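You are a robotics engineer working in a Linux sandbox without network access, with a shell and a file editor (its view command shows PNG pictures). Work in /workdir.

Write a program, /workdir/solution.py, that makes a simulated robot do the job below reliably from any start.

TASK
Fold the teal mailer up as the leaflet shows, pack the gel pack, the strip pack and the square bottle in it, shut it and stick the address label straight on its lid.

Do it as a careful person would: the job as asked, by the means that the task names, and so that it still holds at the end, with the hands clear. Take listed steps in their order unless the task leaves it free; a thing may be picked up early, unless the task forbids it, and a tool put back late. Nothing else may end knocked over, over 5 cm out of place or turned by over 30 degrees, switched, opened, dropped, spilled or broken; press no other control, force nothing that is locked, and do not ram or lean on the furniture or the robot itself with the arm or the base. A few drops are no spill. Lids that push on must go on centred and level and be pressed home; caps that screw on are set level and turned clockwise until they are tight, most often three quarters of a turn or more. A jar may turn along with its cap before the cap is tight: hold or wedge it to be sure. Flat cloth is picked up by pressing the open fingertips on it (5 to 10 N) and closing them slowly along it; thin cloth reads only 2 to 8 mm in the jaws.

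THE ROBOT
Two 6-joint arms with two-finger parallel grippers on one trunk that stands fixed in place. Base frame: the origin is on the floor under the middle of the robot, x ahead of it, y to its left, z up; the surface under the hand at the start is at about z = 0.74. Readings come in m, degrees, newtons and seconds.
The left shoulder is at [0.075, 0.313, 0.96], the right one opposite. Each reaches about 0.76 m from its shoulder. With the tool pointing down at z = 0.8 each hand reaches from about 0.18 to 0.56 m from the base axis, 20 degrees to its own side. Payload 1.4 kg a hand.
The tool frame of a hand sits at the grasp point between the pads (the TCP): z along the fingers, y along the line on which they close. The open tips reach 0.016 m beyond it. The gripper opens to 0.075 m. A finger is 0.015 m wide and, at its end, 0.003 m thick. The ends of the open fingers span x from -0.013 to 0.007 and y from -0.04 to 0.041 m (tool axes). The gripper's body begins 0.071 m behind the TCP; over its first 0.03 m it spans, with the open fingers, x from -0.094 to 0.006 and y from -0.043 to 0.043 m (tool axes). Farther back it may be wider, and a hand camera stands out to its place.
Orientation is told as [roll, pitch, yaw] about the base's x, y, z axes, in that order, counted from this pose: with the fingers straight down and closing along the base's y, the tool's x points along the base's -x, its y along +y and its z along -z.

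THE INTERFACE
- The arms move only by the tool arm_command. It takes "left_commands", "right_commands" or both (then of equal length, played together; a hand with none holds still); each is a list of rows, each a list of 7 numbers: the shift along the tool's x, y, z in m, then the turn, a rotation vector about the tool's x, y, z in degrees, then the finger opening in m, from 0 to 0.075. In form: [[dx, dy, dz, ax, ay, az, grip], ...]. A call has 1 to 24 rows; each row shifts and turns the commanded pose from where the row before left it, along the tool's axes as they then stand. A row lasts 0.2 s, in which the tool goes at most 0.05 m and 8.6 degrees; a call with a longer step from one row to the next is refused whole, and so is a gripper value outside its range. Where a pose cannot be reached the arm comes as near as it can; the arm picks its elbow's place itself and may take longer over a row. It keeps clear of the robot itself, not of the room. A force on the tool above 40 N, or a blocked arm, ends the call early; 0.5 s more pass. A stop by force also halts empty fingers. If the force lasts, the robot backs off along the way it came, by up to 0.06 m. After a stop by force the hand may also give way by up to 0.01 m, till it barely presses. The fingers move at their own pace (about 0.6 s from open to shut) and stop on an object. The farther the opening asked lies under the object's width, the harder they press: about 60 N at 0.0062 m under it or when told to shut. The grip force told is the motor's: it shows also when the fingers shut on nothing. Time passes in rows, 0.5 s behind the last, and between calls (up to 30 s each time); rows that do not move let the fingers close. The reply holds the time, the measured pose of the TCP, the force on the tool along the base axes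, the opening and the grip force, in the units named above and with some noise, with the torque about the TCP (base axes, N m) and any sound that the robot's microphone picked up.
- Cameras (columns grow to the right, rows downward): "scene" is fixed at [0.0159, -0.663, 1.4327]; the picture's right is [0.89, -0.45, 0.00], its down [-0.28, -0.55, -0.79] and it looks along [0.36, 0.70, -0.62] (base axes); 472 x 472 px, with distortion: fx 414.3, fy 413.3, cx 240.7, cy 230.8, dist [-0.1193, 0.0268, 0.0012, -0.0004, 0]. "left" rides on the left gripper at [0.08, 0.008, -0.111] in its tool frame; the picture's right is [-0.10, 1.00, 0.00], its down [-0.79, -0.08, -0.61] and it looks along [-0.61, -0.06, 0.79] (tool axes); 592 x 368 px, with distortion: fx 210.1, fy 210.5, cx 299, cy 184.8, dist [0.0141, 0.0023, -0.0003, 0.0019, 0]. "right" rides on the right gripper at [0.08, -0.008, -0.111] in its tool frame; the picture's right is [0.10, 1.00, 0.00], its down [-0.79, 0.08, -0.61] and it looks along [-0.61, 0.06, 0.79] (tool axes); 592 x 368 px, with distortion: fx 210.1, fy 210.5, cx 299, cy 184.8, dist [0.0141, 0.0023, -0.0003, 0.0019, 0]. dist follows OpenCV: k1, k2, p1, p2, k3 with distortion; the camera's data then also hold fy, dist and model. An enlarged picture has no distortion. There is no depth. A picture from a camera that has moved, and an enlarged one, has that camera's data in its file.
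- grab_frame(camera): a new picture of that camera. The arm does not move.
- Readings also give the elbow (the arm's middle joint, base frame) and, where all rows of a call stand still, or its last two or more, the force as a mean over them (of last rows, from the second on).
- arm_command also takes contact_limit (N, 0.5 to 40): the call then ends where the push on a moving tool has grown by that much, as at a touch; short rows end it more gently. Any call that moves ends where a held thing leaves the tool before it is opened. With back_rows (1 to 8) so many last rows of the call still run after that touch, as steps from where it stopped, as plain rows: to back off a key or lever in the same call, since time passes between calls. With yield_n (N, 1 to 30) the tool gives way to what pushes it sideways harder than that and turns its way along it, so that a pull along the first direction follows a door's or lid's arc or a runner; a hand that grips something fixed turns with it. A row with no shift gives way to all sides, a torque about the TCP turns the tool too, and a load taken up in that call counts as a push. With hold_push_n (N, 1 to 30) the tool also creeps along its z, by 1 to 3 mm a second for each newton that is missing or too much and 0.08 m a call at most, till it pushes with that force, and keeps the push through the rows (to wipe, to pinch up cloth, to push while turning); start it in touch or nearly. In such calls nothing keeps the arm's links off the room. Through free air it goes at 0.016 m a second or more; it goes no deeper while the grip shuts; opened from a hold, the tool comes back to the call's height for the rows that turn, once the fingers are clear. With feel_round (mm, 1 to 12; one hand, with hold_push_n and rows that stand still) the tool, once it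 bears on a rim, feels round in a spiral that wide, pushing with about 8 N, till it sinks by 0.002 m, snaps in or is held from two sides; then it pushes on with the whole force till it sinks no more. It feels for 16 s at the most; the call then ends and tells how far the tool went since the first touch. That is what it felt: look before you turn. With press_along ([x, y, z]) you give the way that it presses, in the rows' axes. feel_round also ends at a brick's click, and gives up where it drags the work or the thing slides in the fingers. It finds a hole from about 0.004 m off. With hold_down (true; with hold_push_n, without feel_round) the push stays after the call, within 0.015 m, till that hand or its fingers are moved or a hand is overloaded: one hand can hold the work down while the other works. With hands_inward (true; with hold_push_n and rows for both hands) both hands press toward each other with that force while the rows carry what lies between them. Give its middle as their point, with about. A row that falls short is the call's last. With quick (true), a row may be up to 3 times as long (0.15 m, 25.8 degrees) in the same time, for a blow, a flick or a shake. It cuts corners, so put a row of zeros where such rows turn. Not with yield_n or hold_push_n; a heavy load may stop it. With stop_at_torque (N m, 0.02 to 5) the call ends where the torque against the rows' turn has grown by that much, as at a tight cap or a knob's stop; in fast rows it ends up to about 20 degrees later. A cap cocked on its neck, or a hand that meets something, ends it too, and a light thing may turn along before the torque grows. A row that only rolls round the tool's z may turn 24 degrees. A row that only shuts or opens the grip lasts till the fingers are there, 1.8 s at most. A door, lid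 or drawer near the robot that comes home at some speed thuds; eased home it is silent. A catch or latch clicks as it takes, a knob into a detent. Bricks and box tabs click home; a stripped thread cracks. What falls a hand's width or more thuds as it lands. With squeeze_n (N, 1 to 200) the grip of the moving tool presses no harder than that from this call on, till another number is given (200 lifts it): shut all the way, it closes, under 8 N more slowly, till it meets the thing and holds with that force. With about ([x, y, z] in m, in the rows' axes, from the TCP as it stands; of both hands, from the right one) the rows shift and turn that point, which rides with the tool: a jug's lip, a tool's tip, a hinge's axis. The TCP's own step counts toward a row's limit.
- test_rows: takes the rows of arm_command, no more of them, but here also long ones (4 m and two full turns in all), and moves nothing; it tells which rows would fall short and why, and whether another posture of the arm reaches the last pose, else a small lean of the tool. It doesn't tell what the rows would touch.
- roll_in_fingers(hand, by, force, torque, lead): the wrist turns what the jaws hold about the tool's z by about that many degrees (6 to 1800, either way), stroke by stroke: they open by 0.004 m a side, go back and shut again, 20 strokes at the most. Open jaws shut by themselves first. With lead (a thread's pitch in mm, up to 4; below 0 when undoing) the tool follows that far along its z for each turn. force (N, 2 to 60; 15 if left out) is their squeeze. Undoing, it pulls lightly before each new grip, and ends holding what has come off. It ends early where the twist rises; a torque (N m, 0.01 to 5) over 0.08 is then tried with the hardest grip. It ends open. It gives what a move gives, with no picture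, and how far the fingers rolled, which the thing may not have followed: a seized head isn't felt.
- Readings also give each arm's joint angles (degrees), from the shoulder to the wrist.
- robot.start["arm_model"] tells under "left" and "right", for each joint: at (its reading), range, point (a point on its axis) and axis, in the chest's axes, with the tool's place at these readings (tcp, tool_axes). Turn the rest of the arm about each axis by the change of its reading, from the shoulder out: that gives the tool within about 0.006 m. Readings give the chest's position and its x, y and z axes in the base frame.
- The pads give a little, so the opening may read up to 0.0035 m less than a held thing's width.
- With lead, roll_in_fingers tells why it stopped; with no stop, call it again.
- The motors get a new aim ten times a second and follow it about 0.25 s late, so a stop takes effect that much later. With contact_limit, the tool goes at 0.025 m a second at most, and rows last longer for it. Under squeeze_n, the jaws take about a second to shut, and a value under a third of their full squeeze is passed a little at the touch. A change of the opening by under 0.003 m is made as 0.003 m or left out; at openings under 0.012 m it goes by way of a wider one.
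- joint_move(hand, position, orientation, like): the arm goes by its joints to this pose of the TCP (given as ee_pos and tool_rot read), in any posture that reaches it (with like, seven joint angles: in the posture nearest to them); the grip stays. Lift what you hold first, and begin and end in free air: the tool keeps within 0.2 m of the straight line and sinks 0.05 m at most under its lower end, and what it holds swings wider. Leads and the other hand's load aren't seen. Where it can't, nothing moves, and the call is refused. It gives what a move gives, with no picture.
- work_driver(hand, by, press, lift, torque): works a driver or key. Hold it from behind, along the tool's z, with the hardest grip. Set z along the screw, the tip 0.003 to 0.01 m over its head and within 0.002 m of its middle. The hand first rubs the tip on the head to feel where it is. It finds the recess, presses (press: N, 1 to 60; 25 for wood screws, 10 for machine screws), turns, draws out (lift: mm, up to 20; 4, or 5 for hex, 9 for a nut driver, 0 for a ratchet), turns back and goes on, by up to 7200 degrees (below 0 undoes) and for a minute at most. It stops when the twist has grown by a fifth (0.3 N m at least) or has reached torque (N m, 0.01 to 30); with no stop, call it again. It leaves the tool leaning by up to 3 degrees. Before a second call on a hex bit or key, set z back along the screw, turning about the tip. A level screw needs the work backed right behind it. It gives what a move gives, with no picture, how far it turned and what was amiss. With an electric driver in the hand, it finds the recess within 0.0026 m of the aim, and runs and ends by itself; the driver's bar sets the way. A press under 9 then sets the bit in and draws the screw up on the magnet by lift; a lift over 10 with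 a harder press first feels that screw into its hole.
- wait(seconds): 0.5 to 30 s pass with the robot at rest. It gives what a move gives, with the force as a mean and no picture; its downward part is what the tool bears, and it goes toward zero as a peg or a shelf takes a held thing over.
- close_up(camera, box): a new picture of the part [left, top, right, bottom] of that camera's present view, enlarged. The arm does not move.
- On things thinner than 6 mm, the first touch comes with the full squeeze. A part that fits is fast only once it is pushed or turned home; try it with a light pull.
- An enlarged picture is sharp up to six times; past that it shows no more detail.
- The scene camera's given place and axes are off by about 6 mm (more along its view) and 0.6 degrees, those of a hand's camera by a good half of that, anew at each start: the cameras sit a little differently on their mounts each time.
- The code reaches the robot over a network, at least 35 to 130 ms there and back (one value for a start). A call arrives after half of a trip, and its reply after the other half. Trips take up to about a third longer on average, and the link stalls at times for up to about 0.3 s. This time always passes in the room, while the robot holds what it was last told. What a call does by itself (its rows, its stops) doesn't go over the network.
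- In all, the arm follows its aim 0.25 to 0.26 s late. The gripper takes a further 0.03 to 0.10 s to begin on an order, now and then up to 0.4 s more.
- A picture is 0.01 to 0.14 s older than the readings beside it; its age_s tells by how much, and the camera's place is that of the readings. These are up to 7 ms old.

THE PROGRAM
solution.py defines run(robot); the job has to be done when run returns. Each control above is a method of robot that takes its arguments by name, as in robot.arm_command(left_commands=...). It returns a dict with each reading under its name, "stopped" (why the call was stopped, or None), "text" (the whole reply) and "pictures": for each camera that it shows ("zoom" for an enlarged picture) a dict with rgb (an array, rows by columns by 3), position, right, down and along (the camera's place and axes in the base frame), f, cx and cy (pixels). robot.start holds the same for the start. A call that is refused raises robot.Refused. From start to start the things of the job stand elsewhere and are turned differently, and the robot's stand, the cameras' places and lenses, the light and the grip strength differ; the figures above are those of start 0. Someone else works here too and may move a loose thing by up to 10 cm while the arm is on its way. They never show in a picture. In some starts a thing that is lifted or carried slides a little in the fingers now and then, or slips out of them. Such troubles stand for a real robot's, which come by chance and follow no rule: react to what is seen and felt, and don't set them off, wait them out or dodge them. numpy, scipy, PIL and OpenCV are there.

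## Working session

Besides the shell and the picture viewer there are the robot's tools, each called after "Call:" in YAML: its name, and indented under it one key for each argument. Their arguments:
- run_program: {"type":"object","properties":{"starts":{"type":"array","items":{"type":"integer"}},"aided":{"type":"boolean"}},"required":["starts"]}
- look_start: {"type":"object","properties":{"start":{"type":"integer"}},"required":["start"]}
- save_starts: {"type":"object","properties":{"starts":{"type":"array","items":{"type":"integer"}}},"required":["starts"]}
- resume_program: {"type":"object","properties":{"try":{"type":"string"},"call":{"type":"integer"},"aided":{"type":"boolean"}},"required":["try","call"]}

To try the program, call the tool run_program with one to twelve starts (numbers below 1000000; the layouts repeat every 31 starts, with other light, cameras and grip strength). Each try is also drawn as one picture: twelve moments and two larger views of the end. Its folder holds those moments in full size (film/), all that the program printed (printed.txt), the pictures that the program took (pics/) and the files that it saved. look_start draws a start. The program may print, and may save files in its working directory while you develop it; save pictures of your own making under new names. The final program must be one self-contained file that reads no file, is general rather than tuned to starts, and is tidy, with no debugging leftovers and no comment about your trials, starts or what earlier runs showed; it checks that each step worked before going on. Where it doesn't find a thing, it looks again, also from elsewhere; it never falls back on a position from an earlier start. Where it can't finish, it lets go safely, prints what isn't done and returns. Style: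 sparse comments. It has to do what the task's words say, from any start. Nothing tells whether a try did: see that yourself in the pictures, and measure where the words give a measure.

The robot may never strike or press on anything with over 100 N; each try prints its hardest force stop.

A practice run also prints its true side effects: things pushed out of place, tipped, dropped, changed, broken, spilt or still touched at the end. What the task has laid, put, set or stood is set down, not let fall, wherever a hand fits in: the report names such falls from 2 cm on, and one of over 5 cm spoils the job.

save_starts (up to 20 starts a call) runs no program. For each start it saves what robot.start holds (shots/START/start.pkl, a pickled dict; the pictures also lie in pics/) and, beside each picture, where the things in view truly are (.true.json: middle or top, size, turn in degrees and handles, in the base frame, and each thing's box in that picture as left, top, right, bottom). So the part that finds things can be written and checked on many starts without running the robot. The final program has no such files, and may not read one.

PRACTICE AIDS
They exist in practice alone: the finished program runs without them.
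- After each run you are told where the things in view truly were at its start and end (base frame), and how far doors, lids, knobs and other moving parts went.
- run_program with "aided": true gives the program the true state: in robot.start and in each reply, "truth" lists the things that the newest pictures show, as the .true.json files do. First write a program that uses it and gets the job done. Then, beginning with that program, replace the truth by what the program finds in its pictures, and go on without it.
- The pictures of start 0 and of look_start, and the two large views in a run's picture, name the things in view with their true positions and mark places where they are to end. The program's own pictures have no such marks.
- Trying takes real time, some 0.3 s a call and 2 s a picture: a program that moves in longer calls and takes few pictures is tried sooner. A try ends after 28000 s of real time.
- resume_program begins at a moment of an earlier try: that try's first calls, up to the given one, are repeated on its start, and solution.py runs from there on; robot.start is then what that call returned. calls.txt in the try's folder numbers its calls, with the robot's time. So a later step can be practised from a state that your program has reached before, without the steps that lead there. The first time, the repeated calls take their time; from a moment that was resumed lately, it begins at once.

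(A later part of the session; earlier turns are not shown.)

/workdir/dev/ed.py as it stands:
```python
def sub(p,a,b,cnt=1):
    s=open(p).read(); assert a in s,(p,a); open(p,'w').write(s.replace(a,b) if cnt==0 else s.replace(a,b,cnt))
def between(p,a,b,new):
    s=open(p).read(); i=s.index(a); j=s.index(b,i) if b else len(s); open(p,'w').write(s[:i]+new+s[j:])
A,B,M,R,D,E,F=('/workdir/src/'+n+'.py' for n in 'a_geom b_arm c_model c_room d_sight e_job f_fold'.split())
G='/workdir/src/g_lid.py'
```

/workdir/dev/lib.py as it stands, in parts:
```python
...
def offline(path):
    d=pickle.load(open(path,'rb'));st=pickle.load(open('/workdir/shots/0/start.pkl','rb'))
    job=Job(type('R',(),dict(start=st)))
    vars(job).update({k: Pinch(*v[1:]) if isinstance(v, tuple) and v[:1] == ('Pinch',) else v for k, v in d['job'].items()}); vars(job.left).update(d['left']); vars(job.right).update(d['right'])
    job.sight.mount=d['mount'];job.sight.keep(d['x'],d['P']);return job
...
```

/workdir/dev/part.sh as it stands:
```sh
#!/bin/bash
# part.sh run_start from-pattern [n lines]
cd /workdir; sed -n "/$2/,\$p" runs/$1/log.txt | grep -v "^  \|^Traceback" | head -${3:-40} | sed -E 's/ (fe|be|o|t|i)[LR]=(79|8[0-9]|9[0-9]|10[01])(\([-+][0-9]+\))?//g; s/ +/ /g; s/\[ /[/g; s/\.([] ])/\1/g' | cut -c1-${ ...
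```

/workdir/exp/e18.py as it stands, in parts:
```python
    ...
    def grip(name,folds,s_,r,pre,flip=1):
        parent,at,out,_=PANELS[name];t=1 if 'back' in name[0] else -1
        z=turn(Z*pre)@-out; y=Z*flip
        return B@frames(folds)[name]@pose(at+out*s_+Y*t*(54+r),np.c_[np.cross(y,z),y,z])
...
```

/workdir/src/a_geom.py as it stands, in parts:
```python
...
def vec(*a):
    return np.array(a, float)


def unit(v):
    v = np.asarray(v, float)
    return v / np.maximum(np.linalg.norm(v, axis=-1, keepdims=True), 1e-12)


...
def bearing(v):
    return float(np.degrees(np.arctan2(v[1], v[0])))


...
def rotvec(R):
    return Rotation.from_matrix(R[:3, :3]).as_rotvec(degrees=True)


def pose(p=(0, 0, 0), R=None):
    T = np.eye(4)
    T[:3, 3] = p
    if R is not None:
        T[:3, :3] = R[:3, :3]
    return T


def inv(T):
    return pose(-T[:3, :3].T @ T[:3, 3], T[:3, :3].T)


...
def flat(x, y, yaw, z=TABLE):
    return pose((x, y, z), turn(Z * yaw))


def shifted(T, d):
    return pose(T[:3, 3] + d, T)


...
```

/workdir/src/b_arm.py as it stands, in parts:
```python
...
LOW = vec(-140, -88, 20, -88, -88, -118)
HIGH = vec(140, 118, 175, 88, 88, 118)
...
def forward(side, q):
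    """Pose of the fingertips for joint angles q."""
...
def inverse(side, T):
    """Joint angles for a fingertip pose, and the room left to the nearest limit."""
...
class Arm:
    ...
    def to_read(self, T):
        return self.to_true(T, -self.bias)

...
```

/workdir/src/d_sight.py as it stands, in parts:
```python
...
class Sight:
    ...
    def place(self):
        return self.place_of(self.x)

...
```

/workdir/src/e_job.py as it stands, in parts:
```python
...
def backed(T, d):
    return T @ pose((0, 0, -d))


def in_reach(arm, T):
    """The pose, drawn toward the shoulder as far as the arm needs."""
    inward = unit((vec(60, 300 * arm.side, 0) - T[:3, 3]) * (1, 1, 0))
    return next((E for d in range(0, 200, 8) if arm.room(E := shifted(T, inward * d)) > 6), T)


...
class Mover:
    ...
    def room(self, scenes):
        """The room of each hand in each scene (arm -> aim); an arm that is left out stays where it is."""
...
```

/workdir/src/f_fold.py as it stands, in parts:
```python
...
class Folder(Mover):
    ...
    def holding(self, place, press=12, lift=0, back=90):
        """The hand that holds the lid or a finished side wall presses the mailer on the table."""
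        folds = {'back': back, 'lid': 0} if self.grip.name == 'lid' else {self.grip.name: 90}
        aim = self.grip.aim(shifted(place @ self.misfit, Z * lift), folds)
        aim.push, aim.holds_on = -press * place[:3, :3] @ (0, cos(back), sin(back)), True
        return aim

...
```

```bash
cd /workdir; cat src/b_arm.py; W=250 dev/part.sh 135_start125 "SAVED ears1" 30
```

```text
# ---------------------------------------------------------------- arms

WRIST = vec(-44.0, 0, -166.3)
TIP = vec(0, 0, 16.0)
UPPER, FORE, FORE_RISE, DROP = 264.0, np.hypot(245, 60), bearing((245, 60)), 74.0
LOW = vec(-140, -88, 20, -88, -88, -118)
HIGH = vec(140, 118, 175, 88, 88, 118)
STIFFNESS = vec(80, 80, 80, 10, 11, 10) * np.radians(1000)
FRICTION = vec(0.24, 0.54, 0.45, 0.31, 0.37, 0.33)
SIDE = {'left': 1, 'right': -1}


def forward(side, q):
    """Pose of the fingertips for joint angles q."""
    pitch, rise = q[1] + q[2] + q[3] - 180, 90 + FORE_RISE - q[1] - q[2]
    r = 20 + UPPER * sin(q[1]) + FORE * cos(rise) - DROP * sin(pitch)
    z = 960 + UPPER * cos(q[1]) + FORE * sin(rise) - DROP * cos(pitch)
    R = turn(Z * q[0]) @ turn(Y * pitch) @ turn(X * q[4]) @ turn(Z * q[5]) @ DOWN
    return pose(vec(60 + r * cos(q[0]), 300 * side + r * sin(q[0]), z) + R @ (TIP - WRIST), R)


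def inverse(side, T):
    """Joint angles for a fingertip pose, and the room left to the nearest limit."""
    w = apply(T, WRIST - TIP) - (60, 300 * side, 960)
    swing = bearing(w)
    R = turn(-Z * swing) @ T[:3, :3] @ DOWN
    pitch = bearing((R[2, 2], R[0, 2]))
    lean = -np.degrees(np.arcsin(np.clip(R[1, 2], -1, 1)))
    r, z = np.hypot(w[0], w[1]) - 20 + DROP * sin(pitch), w[2] + DROP * cos(pitch)
    d = np.hypot(r, z)
    up = bearing((r, z)) + np.degrees(np.arccos(min(1, (UPPER ** 2 + d * d - FORE ** 2) / (2 * UPPER * d))))
    rise = bearing((r - UPPER * cos(up), z - UPPER * sin(up)))
    q = vec(swing, 90 - up, FORE_RISE + up - rise, pitch + 90 - FORE_RISE + rise, lean, bearing((R[1, 1], R[1, 0])))
    return q, min((q - LOW).min(), (HIGH - q).min()) + min(0, UPPER + FORE - d)


def levers(side, q):
    """The torque on each joint for a unit push of the fingertips along x, y and z."""
    return np.array([forward(side, q + d)[:3, 3] - forward(side, q)[:3, 3] for d in np.eye(6) / 100]) * np.degrees(100)


def axes(side, q):
    return np.array([rotvec(forward(side, q + d) @ inv(forward(side, q))) for d in np.eye(6) / 100]) * 100


def bent(side, T, push):
    """The pose to command so that the fingertips push like this at T."""
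    q = inverse(side, T)[0]
    return forward(side, q + levers(side, q) @ push / STIFFNESS)


class Aim:
    """A waypoint: the fingertips' pose, opening and push, the folds that have changed by then, and what may be touched."""

    def __init__(self, T, grip=None, push=(0, 0, 0), folds=None, touch=(), twist=(0, 0, 0)):
        self.T, self.grip, self.folds, self.touch, self.holds_on = T, grip, folds or {}, touch, False
        self.push, self.twist = np.array(push, float), np.array(twist, float)


class Arm:
    """One arm. Its poses are those of the point between the fingertips."""

    def __init__(self, name, reading):
        self.name, self.side = name, SIDE[name]
        self.bias, self.slack, self.strayed = np.zeros(6), np.zeros(6), False
        self.note(reading)
        self.grip = min(75.0, self.width)
        self.restart(self.read)

    def note(self, reading):
        R = Rotation.from_euler('xyz', reading[self.name + '_tool_rot'], degrees=True).as_matrix() @ DOWN
        self.read = pose(np.array(reading[self.name + '_ee_pos']) * 1000, R) @ pose(TIP)
        self.width = reading[self.name + '_grip_width'] * 1000

    def restart(self, T):
        self.sent, self.wanted, self.push, self.twist = T, T, np.zeros(3), np.zeros(3)

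    def to_true(self, T, bias=None):
        q = inverse(self.side, T)[0]
        return forward(self.side, q + (self.bias if bias is None else bias)) @ inv(forward(self.side, q)) @ T

    def to_read(self, T):
        return self.to_true(T, -self.bias)

    def room(self, T):
        return inverse(self.side, self.to_read(T))[1]

    @property
    def at(self):
        return self.to_true(self.read)

    @property
    def goal(self):
        return self.to_true(self.wanted)

    @property
    def lag(self):
        return np.linalg.norm((self.wanted - self.read)[:3, 3])

    @property
    def force(self):
        """The push of the fingertips, from how far the soft joints have given."""
        q = inverse(self.side, self.read)[0]
        given = inverse(self.side, self.sent)[0] - q
        A = levers(self.side, q) / (STIFFNESS * FRICTION)[:, None]
        return np.linalg.lstsq(A, given / FRICTION, rcond=None)[0]

    def stiffness(self, along):
        return 1 / (np.square(levers(self.side, inverse(self.side, self.read)[0]) @ along) / STIFFNESS).sum() / np.radians(1)

    def push_for(self, shift):
        """How much more push it takes to make up for this shift of the fingertips."""
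        J = levers(self.side, inverse(self.side, self.read)[0])
        return np.linalg.solve(J.T @ (J / STIFFNESS[:, None]) * np.radians(1), shift)

    def commands(self, stations):
        """Poses to command so that the joints, with their give and friction, pass through these stations."""
        last, out = inverse(self.side, self.read)[0], []
        for T, grip, (push, twist) in stations:
            q, room = inverse(self.side, T)
            if room < -12:
                raise Failure(f'the {self.name} arm cannot reach far enough')
            self.slack, last = np.clip(self.slack + (q - last) / 0.25, -1, 1), q
            give = levers(self.side, q) @ push / STIFFNESS if push.any() else 0
            give = give + (axes(self.side, q) @ twist / STIFFNESS if twist.any() else 0)
            out.append((forward(self.side, np.clip(q + FRICTION * self.slack + give, LOW, HIGH)), grip))
        return out


def row(A, B, grip):
    step = pose(TIP) @ inv(A) @ B @ pose(-TIP)
    return [*map(float, step[:3, 3] / 1000), *map(float, rotvec(step)), float(np.clip(grip, 0, 75)) / 1000]


def rows_needed(A, B, speed, spin):
    step = row(A, B, 0)
    return max(np.linalg.norm(step[:3]) * 5000 / speed, np.linalg.norm(step[3:6]) * 5 / spin)


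class Body:
    """Sends fingertip paths of one or both arms to the robot."""

    def __init__(self, robot):
        self.robot = robot
        self.left, self.right = Arm('left', robot.start), Arm('right', robot.start)
        self.clicks = 0

    def note(self, reply):
        for arm in (self.left, self.right):
            arm.note(reply)
            if reply['stopped']:
                arm.restart(arm.read)
                arm.strayed = True
        return self.hear(reply)

    def hear(self, reply):
        self.clicks += str(reply.get('heard')).count('click')
        return reply

    def move(self, paths, speed=150, spin=32, rest=0, again=2, **options):
        """Plays lists of poses or aims (arm -> list) in step. Where card springs out of the fingers, it goes on."""
        stations = {arm: [(arm.wanted, arm.grip, np.array([arm.push, arm.twist]))] for arm in paths}
        count, leg_of_station, leg_of_row = max(map(len, paths.values())), [], []
        for k in range(count):
            legs, n = {}, 1
            for arm, path in paths.items():
                A, g, f = stations[arm][-1]
                aim = path[min(k, len(path) - 1)]
                aim = aim if isinstance(aim, Aim) else Aim(aim)
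                B = arm.to_read(aim.T)
                n = max(n, rows_needed(A, B, speed, spin), np.linalg.norm(aim.push - f[0]) / 3)
                legs[arm] = A, B, g, g if aim.grip is None else aim.grip, f, np.array([aim.push, aim.twist])
            n = int(np.ceil(n - 1e-6))
            leg_of_station += [k] * n
            for arm, (A, B, g, h, f, e) in legs.items():
                stations[arm] += [(blend(A, B, t), g + (h - g) * t, f + (e - f) * t) for t in np.arange(1, n + 1) / n]
        tracks = {arm: [(arm.sent, arm.grip)] + arm.commands(s[1:] + s[-1:] * rest) for arm, s in stations.items()}
        rows, due = {arm: [] for arm in paths}, {arm: [] for arm in paths}
        for i, k in enumerate(leg_of_station + [count - 1] * rest):
            n = int(max(rows_needed(t[i][0], t[i + 1][0], 240, 42) for t in tracks.values())) + 1
            leg_of_row += [k] * n
            for arm, t in tracks.items():
                steps = [blend(t[i][0], t[i + 1][0], j / n) for j in range(n + 1)]
                rows[arm] += [row(A, B, t[i + 1][1]) for A, B in zip(steps, steps[1:])]
                due[arm] += [stations[arm][:i + 2][-1][0]] * n
        for arm in paths:
            arm.sent, (arm.wanted, arm.grip, (arm.push, arm.twist)) = tracks[arm][-1][0], stations[arm][-1]
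        holders = {other: [Aim(other.goal, other.grip, other.push)] for other in (self.left, self.right)
                   if other not in paths and other.push.any()}
        for i in range(0, len(leg_of_row), 24):
            part = {arm.name + '_commands': r[i:i + 24] for arm, r in rows.items()}
            reply = self.note(self.robot.arm_command(**part, **options))
            if reply['stopped']:
                if holders:
                    self.move(holders, again=0)
                slipped = re.findall(r'row (\d+).*left the tool', reply['stopped'])
                if slipped and again:
                    done = min(i + int(slipped[0]), len(leg_of_row)) - 1
                    for arm in paths:
                        arm.grip = rows[arm][done][6] * 1000
                    remaining = {arm: path[min(leg_of_row[done], len(path) - 1):] for arm, path in paths.items()}
                    return self.move(remaining, speed, spin, rest, again - 1, **options)
                break
            for arm in paths:
                short = arm.name + ' hand out of reach' in reply['text']
                arm.strayed |= short
                if short and np.linalg.norm((due[arm][:i + 24][-1] - arm.read)[:3, 3]) > 30:
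                    arm.restart(arm.read)
                    raise Failure(f'the {arm.name} hand cannot reach far enough')
        return reply

    def jump(self, arm, T):
        """A move by the joints, which also renews the commanded pose."""
        goal = arm.to_read(T)
        angles = Rotation.from_matrix(goal[:3, :3] @ DOWN).as_euler('xyz', degrees=True)
        try:
            reply = self.robot.joint_move(hand=arm.name, position=(apply(goal, -TIP) / 1000).tolist(),
                                          orientation=angles.tolist())
        except self.robot.Refused:
            return False
        arm.restart(goal)
        arm.strayed = False
        return not self.note(reply)['stopped']


[180] SAVED ears1
[180] plan rolling [30 403 148 -87] [11 36 86 13 5 50] 0.0 
[187] look 0.74 [0 0] err [-4.6 -2.2 -0 ] 0.7 front=92(+1) feL=-24(-2) back=86(-1)
[187] kink 2.82 3.45 86
[190] look 0.73 [0 0] err [-4.6 -2.1 -0 ] 0.8 front=92(+1) feL=-24(-1) back=87(-1)
[190] kink 2.02 2.75 87
[193] look 0.72 [0 0] err [-4.6 -2.1 -0 ] 0.8 front=92(+1) feL=-24(-1) back=87(-1)
[193] kink 1.28 2.1 87
[193] plan rolling [0 30] [53 36 87 9 2 50] 0.73 2r.finger:lid=3 3r.finger:wR=2
[197] lifted [0.401, 0.142, 0.793] -87.0 t17 oR=1 back=69 | r at [193.7 -2.2 10 ] goal [194 0 11] F [-0.6 0.5 -0.1] w 0.0
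[201] look 0.76 [0 0] err [-4.3 -2.4 -0 ] 0.8 front=92(+1) feL=-24(-1) oR=10(-0) tR=8(-0) iR=7(+1) back=86(-1)
[201] kink 2.04 2.88 86
[204] look 0.77 [0 0] err [-4.4 -2.4 -0 ] 0.8 front=92(+0) feL=-24(-1) oR=10(-0) tR=7(+0) iR=7(+1) back=87(-1)
[204] kink 0.66 1.58 87
[205] under [0.404, 0.143, 0.742] -87.0 t0 wL=1 iR=7 tR=7 oR=10 lid=2 back=87 oL=1 | r at [199.3 -0 9.3] goal [199 2 10.9] F [-0.7 0.4 0 ] w 0.0
[208] follow 40 -0.67 1.31 r at [147.3 1.1 59.4] goal [147.8 0 58.9] F [-0.9 -0.4 -0 ] w 42.3
[209] strip 0.75 0.97 65
[210] steer 50 0 [1.2 1.5 -0.1] 1.23 [-0 0.3 -0.2]
[217] steer 60 6 [3.1 -2.5 -3.3] 0.51 [0 -1.1 -1.2]
[218] steer 70 0 [-3.5 -0.3 -0.3] 1.53 [-0.3 -0.2 -0.4]
[221] follow 100 2.22 3.45 r at [81.3 0.3 19.1] goal [87.5 0 19 ] F [1.4 -0.6 -1.5] w 35.3
[222] rolled [0.404, 0.143, 0.741] -87.0 t0 iR=51 wL=1 lid=2 front=86 | r at [81.3 0.3 19.1] goal [87.5 0 19 ] F [1.4 -0.6 -1.5] w 35.3
[224] ! arm_command stopped in row 7 (right hand): the held thing left the tool; the comma []
[227] tab narrow o89.9 t69.5 i106.0 x87.56 at [92.8 4.5 20.6] roll -0.3 F [-0.5 0.8 -1.3] w12.3 tilt 0 0
[230] tab roll13 o90.4 t79.3 i101.1 x92.10 at [96 3 16.8] roll 9.3 F [1.1 -0.3 -0.9] w15.0 tilt 0 0
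[231] ! arm_command stopped in row 8 (right hand): the held thing left the tool; the comma ['heard: click, click']
[234] tab back o89.6 t80.0 i99.2 x90.92 at [95.9 -3.2 7 ] roll 0.7 F [-0.3 -0.1 0.9] w14.0 tilt 0 2
[242] tab pressed o89.5 t84.4 i95.1 x91.15 at [97.7 -2.4 75.3] roll 0.8 F [0.2 -0.6 2.9] w0.0 tilt 0 2
[242] plan taking [-6 -32] [60 68 58 17 5 50] 0.0 
[247] taken [0.406, 0.142, 0.741] -86.0 t0 wL=1 lid=2 front=88 | r at [95.2 -8.9 32.1] goal [95 -6.5 33.5] F [-0.2 1.1 -13.6] w 8.8
```

```bash
cd /workdir; for d in runs/135_*; do echo == $d $(grep -E "\] (shows|done|lid [0-9]|nudged|missed|route)" $d/log.txt | sed -E 's/^\[[0-9]+\] //; s/ +/ /g; s/\[ /[/g; s/\.([] ])/\1/g; s/TRUE label.*//; s/(shows [a-z]+) [a-z]+ ([0-9.]+).*/\2/; s/(nudged [0-9.]+).*/\1/; s/(route [a-z]+ [0-9.]+).*/\1/' | tr '\n' ';'); done; tail -5 runs/135_start125/calls.txt | cut -c1-200; cat src/a_geom.py
```

```text
== runs/135_start124 0.55;0.94;0.3;lid 96 91;nudged 14.23;done [1.7 -1.5] 0.17 ;
== runs/135_start125
== runs/135_start129 0.53;0.93;0.22;lid 95 91;nudged 8.94;done [1.4 -1.1] -0.61 ;
== runs/135_start130 0.55;0.98;0.23;route left 3.4;lid 95 91;done [1.9 1.2] -0.11 ;
== runs/135_start132 0.49;1.0;0.32;lid 95 91;nudged 13.42;done [0.1 -0.3] -0.18 ;
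== runs/135_start133 0.46;0.99;0.26;lid 96 91;done [-4 -2.2] 0.24 ;
== runs/135_start134 0.54;0.99;0.22;lid 96 91;done [1.6 -0.5] 1.1 ;
== runs/135_start135 0.55;0.98;0.27;lid 95 91;done [3.2 -0.2] -0.65 ;
== runs/135_start136 0.55;0.97;0.39;route left 4.01;lid 95 91;done [2.8 -0.7] -0.79 ;
== runs/135_start137 0.52;0.98;0.38;lid 96 91;nudged 14.66;done [-0.8 -3.2] -0.36 ;
== runs/135_start138 0.56;0.93;0.42;lid 95 91;nudged 9.1;done [1.8 -2.3] -0.91 ;
== runs/135_start139 0.52;0.92;0.21;route left 5.43;lid 95 91;nudged 11.94;done [3 -2.3] -0.88 ;
251 405.6 s arm_command
252 406.3 s joint_move
253 409.3 s arm_command
254 410.9 s arm_command
255 414.2 s arm_command
"""Folds the teal mailer, packs it, shuts it and labels it. Lengths in mm, angles in degrees."""
import itertools
import re
from contextlib import suppress

import cv2
import numpy as np
from scipy.optimize import least_squares
from scipy.spatial import ConvexHull, cKDTree
from scipy.spatial.transform import Rotation

X, Y, Z = np.eye(3)
DOWN = np.diag([-1.0, 1.0, -1.0])
TABLE = 740.0
SIGNS = {count: list(itertools.product((1, -1), repeat=count)) for count in (1, 2, 3)}


class Failure(Exception):
    pass


class NoRoom(Failure):
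    pass


# ---------------------------------------------------------------- geometry

def vec(*a):
    return np.array(a, float)


def unit(v):
    v = np.asarray(v, float)
    return v / np.maximum(np.linalg.norm(v, axis=-1, keepdims=True), 1e-12)


def sin(a):
    return np.sin(np.radians(a))


def cos(a):
    return np.cos(np.radians(a))


def bearing(v):
    return float(np.degrees(np.arctan2(v[1], v[0])))


def wrap(a, period=360.0):
    return (a + period / 2) % period - period / 2


def turn(rotvec):
    return cv2.Rodrigues(np.radians(np.asarray(rotvec, float)))[0]


def rotvec(R):
    return Rotation.from_matrix(R[:3, :3]).as_rotvec(degrees=True)


def pose(p=(0, 0, 0), R=None):
    T = np.eye(4)
    T[:3, 3] = p
    if R is not None:
        T[:3, :3] = R[:3, :3]
    return T


def inv(T):
    return pose(-T[:3, :3].T @ T[:3, 3], T[:3, :3].T)


def apply(T, points):
    return np.asarray(points, float) @ T[:3, :3].T + T[:3, 3]


def about(point, rv):
    R = turn(rv)
    return pose(point - R @ point, R)


def flat(x, y, yaw, z=TABLE):
    return pose((x, y, z), turn(Z * yaw))


def shifted(T, d):
    return pose(T[:3, 3] + d, T)


def blend(A, B, t):
    return pose(A[:3, 3] + t * (B[:3, 3] - A[:3, 3]), A[:3, :3] @ turn(t * rotvec(inv(A) @ B)))
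```

```bash
cd /workdir; cat dev/lib.py | head -60; cat > /tmp/t.py <<'E'
import sys; sys.path.insert(0,'dev')
from lib import *
job=offline('runs/135_start125/state_ears1.pkl')
E
python3 /tmp/t.py; cat dev/dry.py | head -80; grep -n "let_go(" src/*.py
```

```text
import glob,pickle,sys
exec(''.join(open(f).read() for f in sorted(glob.glob('/workdir/src/*.py'))))
np.set_printoptions(precision=1,suppress=True,linewidth=200)
def offline(path):
    d=pickle.load(open(path,'rb'));st=pickle.load(open('/workdir/shots/0/start.pkl','rb'))
    job=Job(type('R',(),dict(start=st)))
    vars(job).update({k: Pinch(*v[1:]) if isinstance(v, tuple) and v[:1] == ('Pinch',) else v for k, v in d['job'].items()}); vars(job.left).update(d['left']); vars(job.right).update(d['right'])
    job.sight.mount=d['mount'];job.sight.keep(d['x'],d['P']);return job
def log(*a): print(*[round(float(v),2) if isinstance(v,(float,np.floating)) else v for v in a])
def blank(x=450,y=0,yaw=-90,folds={}):
    job=Job(type('R',(),dict(start=pickle.load(open('/workdir/shots/0/start.pkl','rb')))))
    job.sight.expect_place(flat(x,y,yaw),1)
    for k,v in folds.items(): job.sight.expect(k,v,1)
    for a in (job.left,job.right): a.restart(job.rest_pose(a));a.read=a.wanted;a.grip=0
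    return job
def layout(k):
    """A dry job on a layout, from the truth."""
    T=pickle.load(open('/workdir/dev/layouts.pkl','rb'))[k]; m=T['teal mailer']
    job=blank(m['centre'][0]*1000,m['centre'][1]*1000,m['yaw'])
    job.edge=200 if k in (4,7,8,17,18,20,21) else 250 if k in (0,5,22,23,24,27) else 350 if k in (6,12,14,15,28,29,30) else 300
    for n in SIZES: job.note_thing(n,flat(T[n]['centre'][0]*1000,T[n]['centre'][1]*1000,T[n]['yaw'],TABLE+75*(n==LABEL)))
    job.things['border']=np.vstack([block((job.edge+460,),range(-250,250,12),(TABLE,)),block(range(job.edge+30,700,12),(590,),(TABLE,))])
    return job
def load_shots(path):
    d=pickle.load(open(path,'rb')); job=blank(); job.sight.mount=d['mount']; job.sight.keep(d['x'],d['P']); out=[]
    for s in d['shots']:
        shot=Shot(s['camera'],{**s['picture'],'rgb':cv2.imdecode(s['picture']['rgb'],1)},job.body); shot.hands=s['hands']; shot.T=s['T']; out.append(shot)
    return job,out,d['truth']
def paint(shot,*masks):
    im=np.ascontiguousarray(shot.rgb[...,::-1]).astype('u1')
    for m,c in zip(masks,((0,0,255),(0,255,0),(255,0,0),(0,255,255))):
        cv2.drawContours(im,cv2.findContours(np.asarray(m).astype('u1'),cv2.RETR_LIST,cv2.CHAIN_APPROX_NONE)[0],-1,c,1)
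    return im
def sheet(ims,cols,scale=1,out='/workdir/pics/m.png'):
    ims=[cv2.resize(i,None,fx=scale,fy=scale,interpolation=cv2.INTER_AREA if scale<1 else cv2.INTER_CUBIC) for i in ims]
    h,w=max(i.shape[0] for i in ims),max(i.shape[1] for i in ims)
    ims=[np.pad(i,((0,h-i.shape[0]),(0,w-i.shape[1]),(0,0))) for i in ims]
    while len(ims)%cols: ims.append(ims[0]*0)
    cv2.imwrite(out,np.vstack([np.hstack(ims[i:i+cols]) for i in range(0,len(ims),cols)]))
def off(*a): return ''
"""dry.py exp/eN.py state.pkl : runs an experiment with a perfect fake robot"""
import sys,time,traceback
exec(open('/workdir/dev/lib.py').read())
job=offline(sys.argv[2]) if sys.argv[2].endswith("pkl") else layout(int(sys.argv[2])) if sys.argv[2].isdigit() else blank(*eval(sys.argv[2]))
class Fake:
    start=job.robot.start; Refused=RuntimeError; t=0; truth={}; n=0; last=start
    def arm_command(self,**k): Fake.t+=.6+.2*len(k.get('left_commands') or k.get('right_commands')); return dict(stopped=None,text='')
    def wait(self,seconds): Fake.t+=seconds
    def joint_move(self,**k): return dict(stopped=None,text='')
    def grab_frame(self,camera): return self.start
    def close_up(self,camera,box): return dict(pictures=dict(zoom=self.start['pictures'][camera]))
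SPY=job.robot=job.body.robot=job.sight.robot=Fake()
WIDTH=[4]
Packer.spot=lambda s,n:True
Packer.holds=lambda s,n:True
Packer.slid_in_hand=lambda s,n,f:0
Labeller.box_in=lambda s,shot:(s.sight.place,1)
_la=[85]
Labeller.lid_angle=lambda s,shots:_la.pop(0) if _la else 95
Labeller.label_in=lambda s,shots,T,spread:(T,apply(T,drooping(LABEL_CORNERS,12*(spread[6]>2),0)))
_find=Mover.find
Mover.find=lambda s,n,shots,near=None:True
def _sort(s,shot): shot.kinds={'white':shot.card>2}; shot.masked=shot.card*0
Finder.sort_pixels=_sort
_pry=Folder.pry_front
def _p(s,*a):
    WIDTH[0]=70; _pry(s,*a); WIDTH[0]=4
Folder.pry_front=_p
def _note(self,r):
    self.clicks+=1
    for a in (self.left,self.right): a.read=a.wanted; a.width=a.grip if a.grip>8 else WIDTH[0]
    return r
Body.note=_note
Sight.fit=lambda self,*a,**k:1
Shot.overlap=lambda self,place,folds:-abs(folds["front"]-52)+(folds.get(("outer",1),0)+folds.get(("outer",-1),0))/1000
_move=Body.move
def _mv(self,paths,*aa,**k):
    if '-v' in sys.argv:
        n=max(map(len,paths.values()))
        sc=[{a:(lambda m:m if isinstance(m,Aim) else Aim(m))(p[min(i,len(p)-1)]) for a,p in paths.items()} for i in range(n)]
        for s in sc:
            for a,m in s.items():
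                if m.grip is None: s[a]=Aim(m.T,a.grip,m.push,m.folds)
        print('   move',sys._getframe(1).f_back.f_lineno,[a.name for a in paths],job.room(sc).min(0).round())
    return _move(self,paths,*aa,**k)
Body.move=_mv
exec('def why'+open('/workdir/dev/devtools.py').read().split('def why')[1].split('#END')[0])
exec('def nm'+open('/workdir/dev/devtools.py').read().split('def nm')[1].split('\n')[0])
START=0;tf=lambda n:0;Mover.survey=lambda s:None
snap=lambda *a,**k:None
label_truth=keep_shots=off=err=truth_line=state=wrench=ang=lambda *a,**k:''
def true_things(job,edge): job.edge=edge
tab=lambda *a:None;in_box=lambda:''
def save(job,tag):
    d={k:('Pinch',v.name,v.flip,v.along,v.radius,v.slant) if isinstance(v,Pinch) else v for k,v in vars(job).items() if k not in ('robot','body','left','right','sight','cards','finder')}
    pickle.dump(dict(n=0,job=d,left=vars(job.left),right=vars(job.right),x=job.sight.x,P=job.sight.P,mount=job.sight.mount),open(f'/tmp/dry_{tag}.pkl','wb'))
_log=log
def log(*a):
    if a[0] not in ('follow','look','box','lid','pry','picked','down','packed','steer','pinch','clicks','front taken',''): _log(*a)
exec(open(sys.argv[1]).read())
t0=time.time()
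try: experiment(job)
finally: print('robot time',round(Fake.t),'cpu',round(time.time()-t0,1))
src/f_fold.py:84:    def let_go(self, arm, width=36, back=45):
src/f_fold.py:196:            self.let_go(arm)
src/f_fold.py:225:            self.let_go(arm)
src/f_fold.py:250:            self.let_go(arm)
src/f_fold.py:316:            self.let_go(left, 60, 85)
src/f_fold.py:318:        self.let_go(right)
src/f_fold.py:614:        self.let_go(self.left, 40, 85)
src/f_fold.py:624:        self.let_go(self.right, 30, 50)
src/g_lid.py:174:        self.let_go(self.left, 40, 75)
src/j_label.py:238:        self.let_go(arm, 28)
```

```bash
cd /workdir; cat > /tmp/t.py <<'E'
exec(open('dev/lib.py').read())
import glob
for d in sorted(glob.glob('runs/135_*')):
    job=offline(d+'/state_ears1.pkl'); L=job.left
    print(d,job.sight.place[:2,3],bearing(job.sight.place[:,0]), vars(job.grip).get('along'),job.grip.radius,job.grip.slant)
job=offline('runs/135_start125/state_ears1.pkl'); L=job.left
T=job.holding(flat(403,148,-87)).T
print(T)
for b in (0,20,40,60,85):
    E=backed(T,b); print(b,E[:3,3],inverse(1,L.to_read(E)))
E=backed(T,85)
for n,v in dict(inn=unit((vec(60,300,0)-E[:3,3])*(1,1,0)),out=-unit((vec(60,300,0)-E[:3,3])*(1,1,0)),up=Z,dn=-Z).items():
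    print(n,[round(L.room(shifted(E,v*d))) for d in range(0,200,20)])
E
python3 /tmp/t.py; sed -n 283,362p src/f_fold.py
```

```text
runs/135_start124 [352.9 -11.5] -74.60157660241765 -75.09259933597494 33.097286352939086 -67.05487372017178
runs/135_start125 [359.2  40.4] -82.7105030877559 -75.58467205309876 35.522174094912764 -67.03213725988743
runs/135_start129 [353.6 -11.8] -75.17882842928522 -73.4656824707306 33.077617554708915 -66.3143668243361
runs/135_start130 [421.2 -11. ] -80.75260313399706 -74.29084681805352 29.41489279524187 -68.71281831954109
runs/135_start132 [350.4 -11.7] -75.5395923467839 -74.4818574085904 33.53319482184446 -65.24985923984325
runs/135_start133 [377.    5.5] -78.81523172509546 -74.89024653390439 32.529988790723266 -65.12019399368282
runs/135_start134 [393.3  -7.6] -75.71799099130985 -73.28091895537142 30.954857190269713 -68.5304203403675
runs/135_start135 [393.9 -10.7] -75.16405074337997 -80.16543874318927 32.689979560624025 -67.85839248377872
runs/135_start136 [425.1 -15.7] -80.06134812893951 -76.36464892703088 29.587291377152123 -68.3124274349695
runs/135_start137 [381.7 -11.7] -75.05598836161009 -81.34822045836123 31.818373873191188 -64.48045863939983
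runs/135_start138 [417.6 -10.4] -76.69043998587195 -76.79773457998948 31.463468567760298 -68.51613198034066
runs/135_start139 [425.9 -16.7] -79.01775008830573 -78.98385040200588 38.413281351118954 -71.18325968954515
[[ -0.    1.    0.1 460.6]
 [  0.4   0.1  -0.9 228.5]
 [ -0.9  -0.   -0.4 835. ]
 [  0.    0.    0.    1. ]]
0 [460.6 228.5 835. ] (array([  10. ,   43.5,   91.7,   58.8,  -65.8, -108.1]), np.float64(9.942131641416609))
20 [459.  246.8 842.8] (array([  12.6,   44.7,   88.1,   66.8,  -64.9, -114.1]), np.float64(3.8632497537460466))
40 [457.5 265.2 850.6] (array([  15.2,   46. ,   84.3,   74.3,  -63.9, -119.7]), np.float64(-1.718596647751312))
60 [456.  283.5 858.4] (array([  17.7,   47.5,   80.3,   81.3,  -62.7, -124.8]), np.float64(-6.769465156150147))
85 [454.1 306.5 868.2] (array([  20.8,   49.5,   75.1,   89.5,  -61. , -130.3]), np.float64(-12.34629290275825))
inn [-12, -14, -16, -18, -20, -22, -24, -27, -29, -32]
out [-12, -11, -9, -11, -19, -38, -54, -71, -88, -104]
up [-12, -12, -12, -12, -16, -21, -25, -30, -36, -43]
dn [-12, -12, -12, -12, -12, -12, -12, -12, -12, -12]
                {right: wall.aim(start, {'front': front}, 40)},
                {right: wall.aim(raised, {'front': 52}), left: lid.aim(raised, {'front': 52}, 60)},
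                {right: Aim(self.rest_pose(right), 0), left: lid.aim(place, {'back': 132, 'lid': -6}, press=10)},
                {left: lid.aim(raised, {'front': 52}, 60, back=85)}]

        def lifting(*values):
            return stages(*values)[2]

        values = self.plan(lifting, (45, 10, -62, *start[:2, 3], bearing(start[:, 0])), (30, 25, 12, 50, 60, 25), SIGNS[1])
        (wall, lid, scenes), place = stages(*values), flat(*values[-3:])
        raised = shifted(place, Z * 35)
        self.travel(right, wall.aim(start, {'front': front}, 40, back=50), scenes[0][right])
        self.go(right, wall.aim(start, {'front': front}), rest=3)
        self.go(right, wall.aim(shifted(start, Z * 15), {'front': 55}), wall.aim(raised, {'front': 45}),
                wall.aim(raised, {'front': 30}), rest=4, speed=100)
        self.sight.expect_place(place, 5)
        shots = [self.sight.zoom('scene', np.vstack(list(self.card(scenes[1][left].folds).values())), 30),
                 self.sight.shoot('left')]
        tilt = max(range(0, 46, 2), key=lambda t: sum(shot.overlap(tipped(raised, t), {'front': 30 + t}) for shot in shots))
        taking = lid.aim(tipped(raised, tilt), {}, 60)
        self.things['shown'] = np.vstack(list(self.card(taking.folds).values()))
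        self.travel(left, Aim(backed(taking.T, 85), 60))
        del self.things['shown']
        for short in (0, 6, 12):
            self.go(left, Aim(backed(taking.T, short), 60), Aim(backed(taking.T, short), 0), rest=3, speed=100)
            log('lid taken', tilt, short, left.width, right.width)
            if left.width < 4.5:
                break
        if 1 < left.width < 4.5:
            self.grip = Pinch('lid', -1, lid.along - short, 32, lid.slant)
            self.body.move({right: [wall.aim(tipped(place, 16), {'front': front})],
                            left: [backed(lid.aim(tipped(place, 16), {}).T, short)]}, speed=80, rest=1)
        else:
            self.let_go(left, 60, 85)
            self.go(right, wall.aim(place, {'front': front}), speed=80, rest=1)
        self.let_go(right)

    def crank_back(self, back):
        """The right hand pins the floor while the left, which holds the lid, raises the back wall and folds it over."""
        left, right, place = self.left, self.right, self.sight.place

        def pinning(side, x, y, yaw, lean, toward):
            pin = Aim(place @ hand((x, y, 3), side + yaw, lean, toward), 0, -Z * 15)
            return [{right: pin, left: self.grip.aim(place, {'back': angle, 'lid': 0})} for angle in (45, 97)]

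        def folding(angle, steep=False):
            aim = self.grip.aim(place, {'back': angle, 'lid': np.clip((70 - angle) / 4, -8, 0)})
            slope = min(180, angle + 70) if steep else angle
            aim.push = self.way((0, -sin(slope), cos(slope))) / cos(slope - angle)
            return aim

        pin = self.plan_scenes(pinning, (40, 10, 0, 28, 90), (30, 15, 30, 8, 40), ((0,), (180,)))[0][right]
        self.travel(right, Aim(backed(pin.T, 60), 0))
        lying = self.grip.aim(place @ pose(Y * (8 if back < 45 else 0)), {'back': back, 'lid': 0})
        self.body.move({right: [Aim(shifted(pin.T, Z * 20), 0), Aim(pin.T, 0, -Z * 4), pin], left: [left.goal, lying]}, speed=80)
        effort = self.follow(left, folding, (max(back, 58),), 2, 9)
        self.sight.expect('back', max(back, 58) - 10, 8)
        self.sight.expect('lid', 10, 7)
        self.look(right, moved=12)
        place, self.grip = self.sight.place, self.grip.seen(self.sight, left.at)
        log('pinch', self.grip.along, self.grip.radius, self.grip.slant)
        effort = self.follow(left, folding, (76, 88, 95), effort, 9)
        self.follow(left, lambda angle: folding(angle, True), (95,), effort, 6)
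        snap(self, 'held', ('scene',), arm=left)
        self.sight.expect('back', 92, 5)
        self.go(right, Aim(right.goal, 0), backed(right.goal, 70))
        self.park(right)
        most = max(angle for angle in range(110, 142, 2) if angle == 110 or left.room(folding(angle).T) > 2)
        self.follow(left, lambda angle: folding(angle, True), [*np.linspace(107, most, 4), most], effort, 7)
        snap(self, 'over', ('scene',), arm=left)
        self.robot.wait(seconds=20)
        self.go(left, *[self.grip.aim(place, {'back': angle}, press=8) for angle in range(most - 10, 94, -10)],
                self.grip.aim(place, {'back': 90}, press=8), rest=1)
        self.sight.expect('back', 85, 7)
        self.sight.expect('lid', 4, 7)
        self.look(right, moved=12)
        self.grip = self.grip.seen(self.sight, left.at)
        log('pinch', self.grip.along, self.grip.radius, self.grip.slant)

    def fold_back(self):
```

```bash
cd /workdir; python3 - <<'E'
exec(open('dev/ed.py').read())
sub(E,'''    """The pose, drawn toward the shoulder as far as the arm needs."""
    inward = unit((vec(60, 300 * arm.side, 0) - T[:3, 3]) * (1, 1, 0))
    return next((E for d in range(0, 200, 8) if arm.room(E := shifted(T, inward * d)) > 6), T)
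''','''    """The pose, drawn toward the shoulder or else turned as far as the arm needs."""
    inward = unit((vec(60, 300 * arm.side, 0) - T[:3, 3]) * (1, 1, 0))
    for d in range(0, 200, 8):
        if arm.room(shifted(T, inward * d)) > 6:
            return shifted(T, inward * d)
    for _ in range(4):
        T = pose(T[:3, 3], forward(arm.side, np.clip(inverse(arm.side, T)[0], LOW + 2, HIGH - 2)))
    return T
''')
sub(B,'''            if room < -12:
''','''            if room < -30 or room < -12 and np.linalg.norm((forward(self.side, np.clip(q, LOW, HIGH)) - T)[:3, 3]) > 40:
''')
E
cat >> /tmp/t.py <<'E'
R=in_reach(L,E); print(R[:3,3],rotvec(inv(E)@R),L.room(R))
E
python3 /tmp/t.py | tail -1; grep -n "in_reach" src/*.py | cut -c1-170; for s in 130 136 139; do grep "\] route" runs/135_start$s/log.txt | cut -c1-330; done; cat src/g_lid.py
```

```text
[454.1 306.5 868.2] [-1.8  1.1 -9.2] 1.3400509016535835
src/e_job.py:18:def in_reach(arm, T):
src/e_job.py:222:            self.go(arm, Aim(in_reach(arm, hand(p, ahead + s * yaw, lean, ahead + s * toward)), 0 if tips else 75), rest=1)
src/f_fold.py:86:        self.go(arm, in_reach(arm, backed(arm.goal, back)))
src/h_pack.py:24:        return [Aim(in_reach(self.left, backed(T, 75)), wide), Aim(T, wide, touch=(name,)),
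src/h_pack.py:58:        view = next((T for T in views if arm.room(T) > 6), in_reach(arm, views[-1]))
src/h_pack.py:95:        self.go(arm, backed(T, 30), in_reach(arm, backed(T, 85)), speed=90)
src/h_pack.py:143:            return [{arm: aim} for aim in (Aim(in_reach(arm, backed(over, 50)), 0), Aim(over, 0), Aim(T, 0),
src/h_pack.py:150:            self.go(arm, in_reach(arm, backed(arm.goal, 50)), rest=1)
src/h_pack.py:243:            self.go(arm, *joint_line(arm, arm.goal, in_reach(arm, shifted(arm.goal, Z * 35))), speed=120)
src/j_label.py:200:            self.travel(arm, Aim(in_reach(arm, hand(old[:3, 3] + Z * 70, ahead, 8)), 75), rest=2)
src/j_label.py:401:                self.go(arm, in_reach(arm, backed(arm.goal, 70)), speed=80)
[487] route left 3.4 [  1.  95. 249.  50.  15.  50.] 14 10l.reach[ -0.  57.  56.  85. -49.  53.]=3 11l.reach[  2.  60.  54.  86. -50.  65.]=1
[521] route left 4.01 [  1.  92. 246.  50.  15.  50.] 14 10l.reach[ -0.  59.  55.  86. -50.  50.]=3 11l.reach[  2.  62.  53.  88. -52.  62.]=1 12l.reach[  2.  63.  54.  86. -52.  62.]=3
[527] route left 5.43 [  0. 113. 255.  50.  16.  50.] 15 10l.reach[ -4.  54.  54.  82. -42.  47.]=3 11l.reach[ -2.  56.  52.  84. -43.  59.]=2 12l.reach[ -1.  59.  51.  85. -43.  70.]=0 13l.reach[ -1.  59.  53.  82. -43.  70.]=3


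# ---------------------------------------------------------------- the lid

class Comb:
    """A hand that comes over a crease: one fingertip folds the panel toward the other, which stays behind the lid."""

    def __init__(self, name, flip, along, slant):
        self.name, self.flip, self.along, self.slant = name, flip, along, slant

    def aim(self, frame, angle, radius, tilt, width, back=0, **folds):
        _, at, out, _ = PANELS[self.name]
        side = abs(np.cross(out, Z))
        inward, closing = Z * cos(angle) - out * sin(angle), Z * cos(tilt) + out * sin(tilt)
        z = (Z * sin(tilt) - out * cos(tilt)) * cos(self.slant) - side * sin(self.slant)
        tip = at + side * self.along + radius * (out * cos(angle) + Z * sin(angle)) - HALF * inward
        tip = tip - closing * (width / 2 + 3 * (inward @ closing > 0))
        T = frame @ pose(tip, np.c_[np.cross(self.flip * closing, z), self.flip * closing, z])
        return Aim(backed(T, back), width, frame[:3, :3] @ inward, {**folds, self.name: max(0, angle)},
                   family('lid') if angle > -10 else ())


class Closer(Folder):
    # The fold, the fingertip's distance from the crease, the hand's tilt and its opening.
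    WING = np.array([(-25, 35, 15, 14), (5, 33, 15, 14), (45, 31, 12, 30), (90, 30, 5, 50), (125, 30, 0, 44),
                     (155, 31, 0, 27), (176, 31, 0, 7)], float)
    FLAP = np.array([(-22, 45, 15, 24), (5, 44, 15, 24), (45, 42, 15, 44), (85, 38, 25, 58), (113, 35, 35, 50)], float)
    AJAR, CORNER = 18, 38

    def lid_frame(self, angle):
        return self.sight.place @ frames({'back': self.sight.folds['back'], 'lid': angle})['lid']

    def hold_lid(self, arm, frame, inset, widths):
        """Checks the pinch on the lid and presses the mailer down with it; from now on the hand tells where the lid is."""
        if not widths[0] < arm.width < widths[1]:
            raise Failure('the fingers have missed the lid')
        frame = frame @ pose(Z * (apply(inv(frame), arm.at[:3, 3])[2] - HALF - inset))
        self.anchor = arm.name, inv(arm.at) @ frame
        self.go(arm, Aim(arm.at, 0, -Z * 12), rest=1)

    def held_lid(self):
        """Renews the mailer's place and the lid's fold from the hand that holds the lid."""
        name, offset = self.anchor
        T = getattr(self, name).at
        normal, (x, _, z) = (T @ offset)[:3, 2], inv(offset)[:3, 3]
        angle, yaw = np.degrees(np.arcsin(-normal[2])), bearing(normal) + 90
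        on_lid = T[:3, 3] - normal * (z - HALF)
        across = 54 - (on_lid[2] - TABLE - 58 - HALF) * np.tan(np.radians(angle))
        self.sight.expect_place(flat(*(on_lid - turn(Z * yaw) @ (x, across, 0))[:2], yaw), 4)
        self.sight.expect('back', 90, 1)
        self.sight.expect('lid', angle, 3)
        return self.lid_frame(angle)

    def comb_aim(self, comb, table, stage, frame, **more):
        return comb.aim(frame, *(np.interp(stage, 10 * np.arange(len(table)), column) for column in table.T), **more)

    def take_lid(self, arm):
        s, place = arm.side, self.sight.place

        def taking(flip, along, slant):
            pinch = Pinch('lid', flip, -s * along, 86, -s * slant)
            return [{arm: pinch.aim(place, {'back': self.sight.folds['back'], 'lid': 0}, 40, back=back)} for back in (75, 0)]

        before, there = (scene[arm] for scene in self.plan_scenes(taking, (55, 35), (20, 25), SIGNS[1]))
        self.travel(arm, before, there)
        self.go(arm, Aim(there.T, 0), rest=3)
        self.hold_lid(arm, self.lid_frame(0), 0, (1, 4.5))

    def fold_wing(self, s):
        """Folds a wing flat on the lid and keeps both pinched."""
        arm, upright = self.arm_at(s), self.held_lid()

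        def combing(*stance):
            comb = Comb(('wing', s), *stance)
            aims = [self.comb_aim(comb, self.WING, stage, upright, back=back) for stage, back in ((0, 40), (0, 0), (30, 0), (60, 0))]
            if s < 0:
                aims.append(self.comb_aim(comb, self.WING, 60, self.lid_frame(self.AJAR), lid=self.AJAR, flap=116))
                aims[-1].touch = ['lid', comb.name]
            return [{arm: aim} for aim in aims]

        def aim_at(stage):
            return self.comb_aim(comb, self.WING, stage, self.held_lid())

        stance = self.plan(combing, (162, 35), (12, 20), SIGNS[1])
        comb = Comb(('wing', s), *stance)
        self.travel(arm, combing(*stance)[0][arm], aim_at(0).T)
        effort = 3
        for stages in ((12, 16), (20, 25, 30), (40, 50)):
            effort = self.steer(arm, aim_at, stages, effort, 7)
            snap(self, f'wing{stages[-1]}', (arm.name,), arm=arm)
        self.go(arm, Aim(arm.goal, 0), Aim(aim_at(60).T, 0), rest=3)
        snap(self, 'squeezed', (arm.name,), arm=arm)
        self.sight.expect(('wing', s), 172, 3)
        self.hold_lid(arm, self.held_lid(), 2, (3.5, 11))
        self.held_lid()
        log(err(self))

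    def leave_wing(self, s):
        arm = self.arm_at(s)
        self.go(arm, Aim(arm.at, 0), Aim(arm.at, 24), rest=2)
        ahead = self.way((0, -1, 0))
        self.go(arm, Aim(shifted(backed(arm.goal, 15), ahead * 12), 50), Aim(shifted(backed(arm.goal, 50), ahead * 20), 70),
                Aim(shifted(backed(arm.goal, 95), ahead * 20), 70), speed=80)
        self.sight.expect(('wing', s), 101, 5)
        snap(self, 'wing', (arm.name,), arm=arm)

    def corner_aim(self, comb, lid):
        """The corner of lid and flap, held between the fingertips and pushed toward the table."""
        aim = comb.aim(self.lid_frame(lid), *self.FLAP[-1, :3], self.CORNER, lid=lid)
        slope = np.clip(lid - 30, 0, 20)
        aim.push = self.way((0, sin(slope), -cos(slope)))
        return aim

    def fold_flap(self):
        arm, holder = self.right, self.left
        grasp = inv(self.held_lid()) @ holder.at
        self.go(holder, *[Aim(self.lid_frame(a) @ grasp, 0, -Z * 12) for a in (self.AJAR / 2, self.AJAR)], speed=60, rest=1)
        ajar = self.held_lid()
        snap(self, 'ajar', ('right',), arm=self.left)

        def aim_at(stage):
            return self.comb_aim(comb, self.FLAP, stage, self.held_lid())

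        def combing(*stance):
            comb = Comb('flap', *stance)
            aims = [self.comb_aim(comb, self.FLAP, k, ajar, back=back) for k, back in ((0, 20), (0, 0), (40, 0))]
            return [{arm: aim} for aim in aims] + [{arm: self.corner_aim(comb, 68), holder: Aim(self.rest_pose(holder), 0)}]

        stance = self.plan(combing, (20, 15), (25, 25), SIGNS[1])
        comb = Comb('flap', *stance)
        self.travel(arm, combing(*stance)[0][arm], aim_at(0).T)
        effort = 6
        for stages in ((12, 16), (20, 25), (30, 35), (40,)):
            effort = self.steer(arm, aim_at, stages, effort, 11)
            snap(self, f'flap{stages[-1]}', (arm.name,), arm=arm)
            log(err(self))
        self.sight.expect('flap', 112, 4)
        corner = self.corner_aim(comb, self.sight.folds['lid'])
        self.go(arm, Aim(corner.T, corner.grip, arm.push), speed=20, rest=2)
        self.go(arm, Aim(corner.T, corner.grip, corner.push * 6))
        snap(self, 'corner', (arm.name,), arm=arm)
        return comb

    def shut(self, comb):
        arm = self.right
        effort = 5
        for lid in (25, 31, 38, 45, 51, 56, 61, 65):
            aim, inward = self.corner_aim(comb, lid), self.way((0, sin(lid), -cos(lid)))
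            # The fingers follow the corner, should it slide out between them.
            self.go(arm, Aim(shifted(aim.T, inward * 3), self.CORNER - 6, aim.push * effort), speed=90, squeeze_n=10)
            effort = np.clip(effort + 0.25 * (aim.T - arm.at)[:3, 3] @ self.way((0, -cos(lid), -sin(lid))), 3, 7.5 - lid / 25)
            snap(self, f'lid{lid}', ('left',), arm=arm); log('effort', effort)
        save(self, 'tucked')
        start = self.corner_aim(comb, 69)
        for lid, lean, width, push in ((69, 17, 58, 4), (72, 34, 75, 4), (81, 34, 75, 5), (90, 34, 75, 6), (90, 34, 75, 10)):
            R = turn(self.way(-X) * lean) @ start.T[:3, :3]
            tip = apply(self.lid_frame(lid), (comb.along, 183, -1))
            self.go(arm, Aim(pose(tip + R[:, 1] * comb.flip * width / 2, R), width, -Z * push), speed=50, rest=1,
                    squeeze_n=200)
            snap(self, f'down{lid}', ('left',), arm=arm)
        self.robot.wait(seconds=10)
        self.go(arm, shifted(arm.goal, Z * 60), rest=3)
        for name in family('lid'):
            self.sight.expect(name, 90, 1)
        snap(self, 'free', ('scene', 'left'), arm=arm)

    def close(self):
        self.look(self.left, self.right, moved=6)
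        self.take_side(1)
        self.set_tray(flat(max(self.edge + 50, 390), 0, -90))
        save(self, 'square')
        self.take_lid(self.left)
        self.fold_wing(1)
        self.let_go(self.left, 40, 75)
        self.fold_wing(-1)
        self.leave_wing(1)
        save(self, 'wings')
        comb = self.fold_flap()
        self.leave_wing(-1)
        self.shut(comb)
        self.park(self.right)
        self.park(self.left)
```

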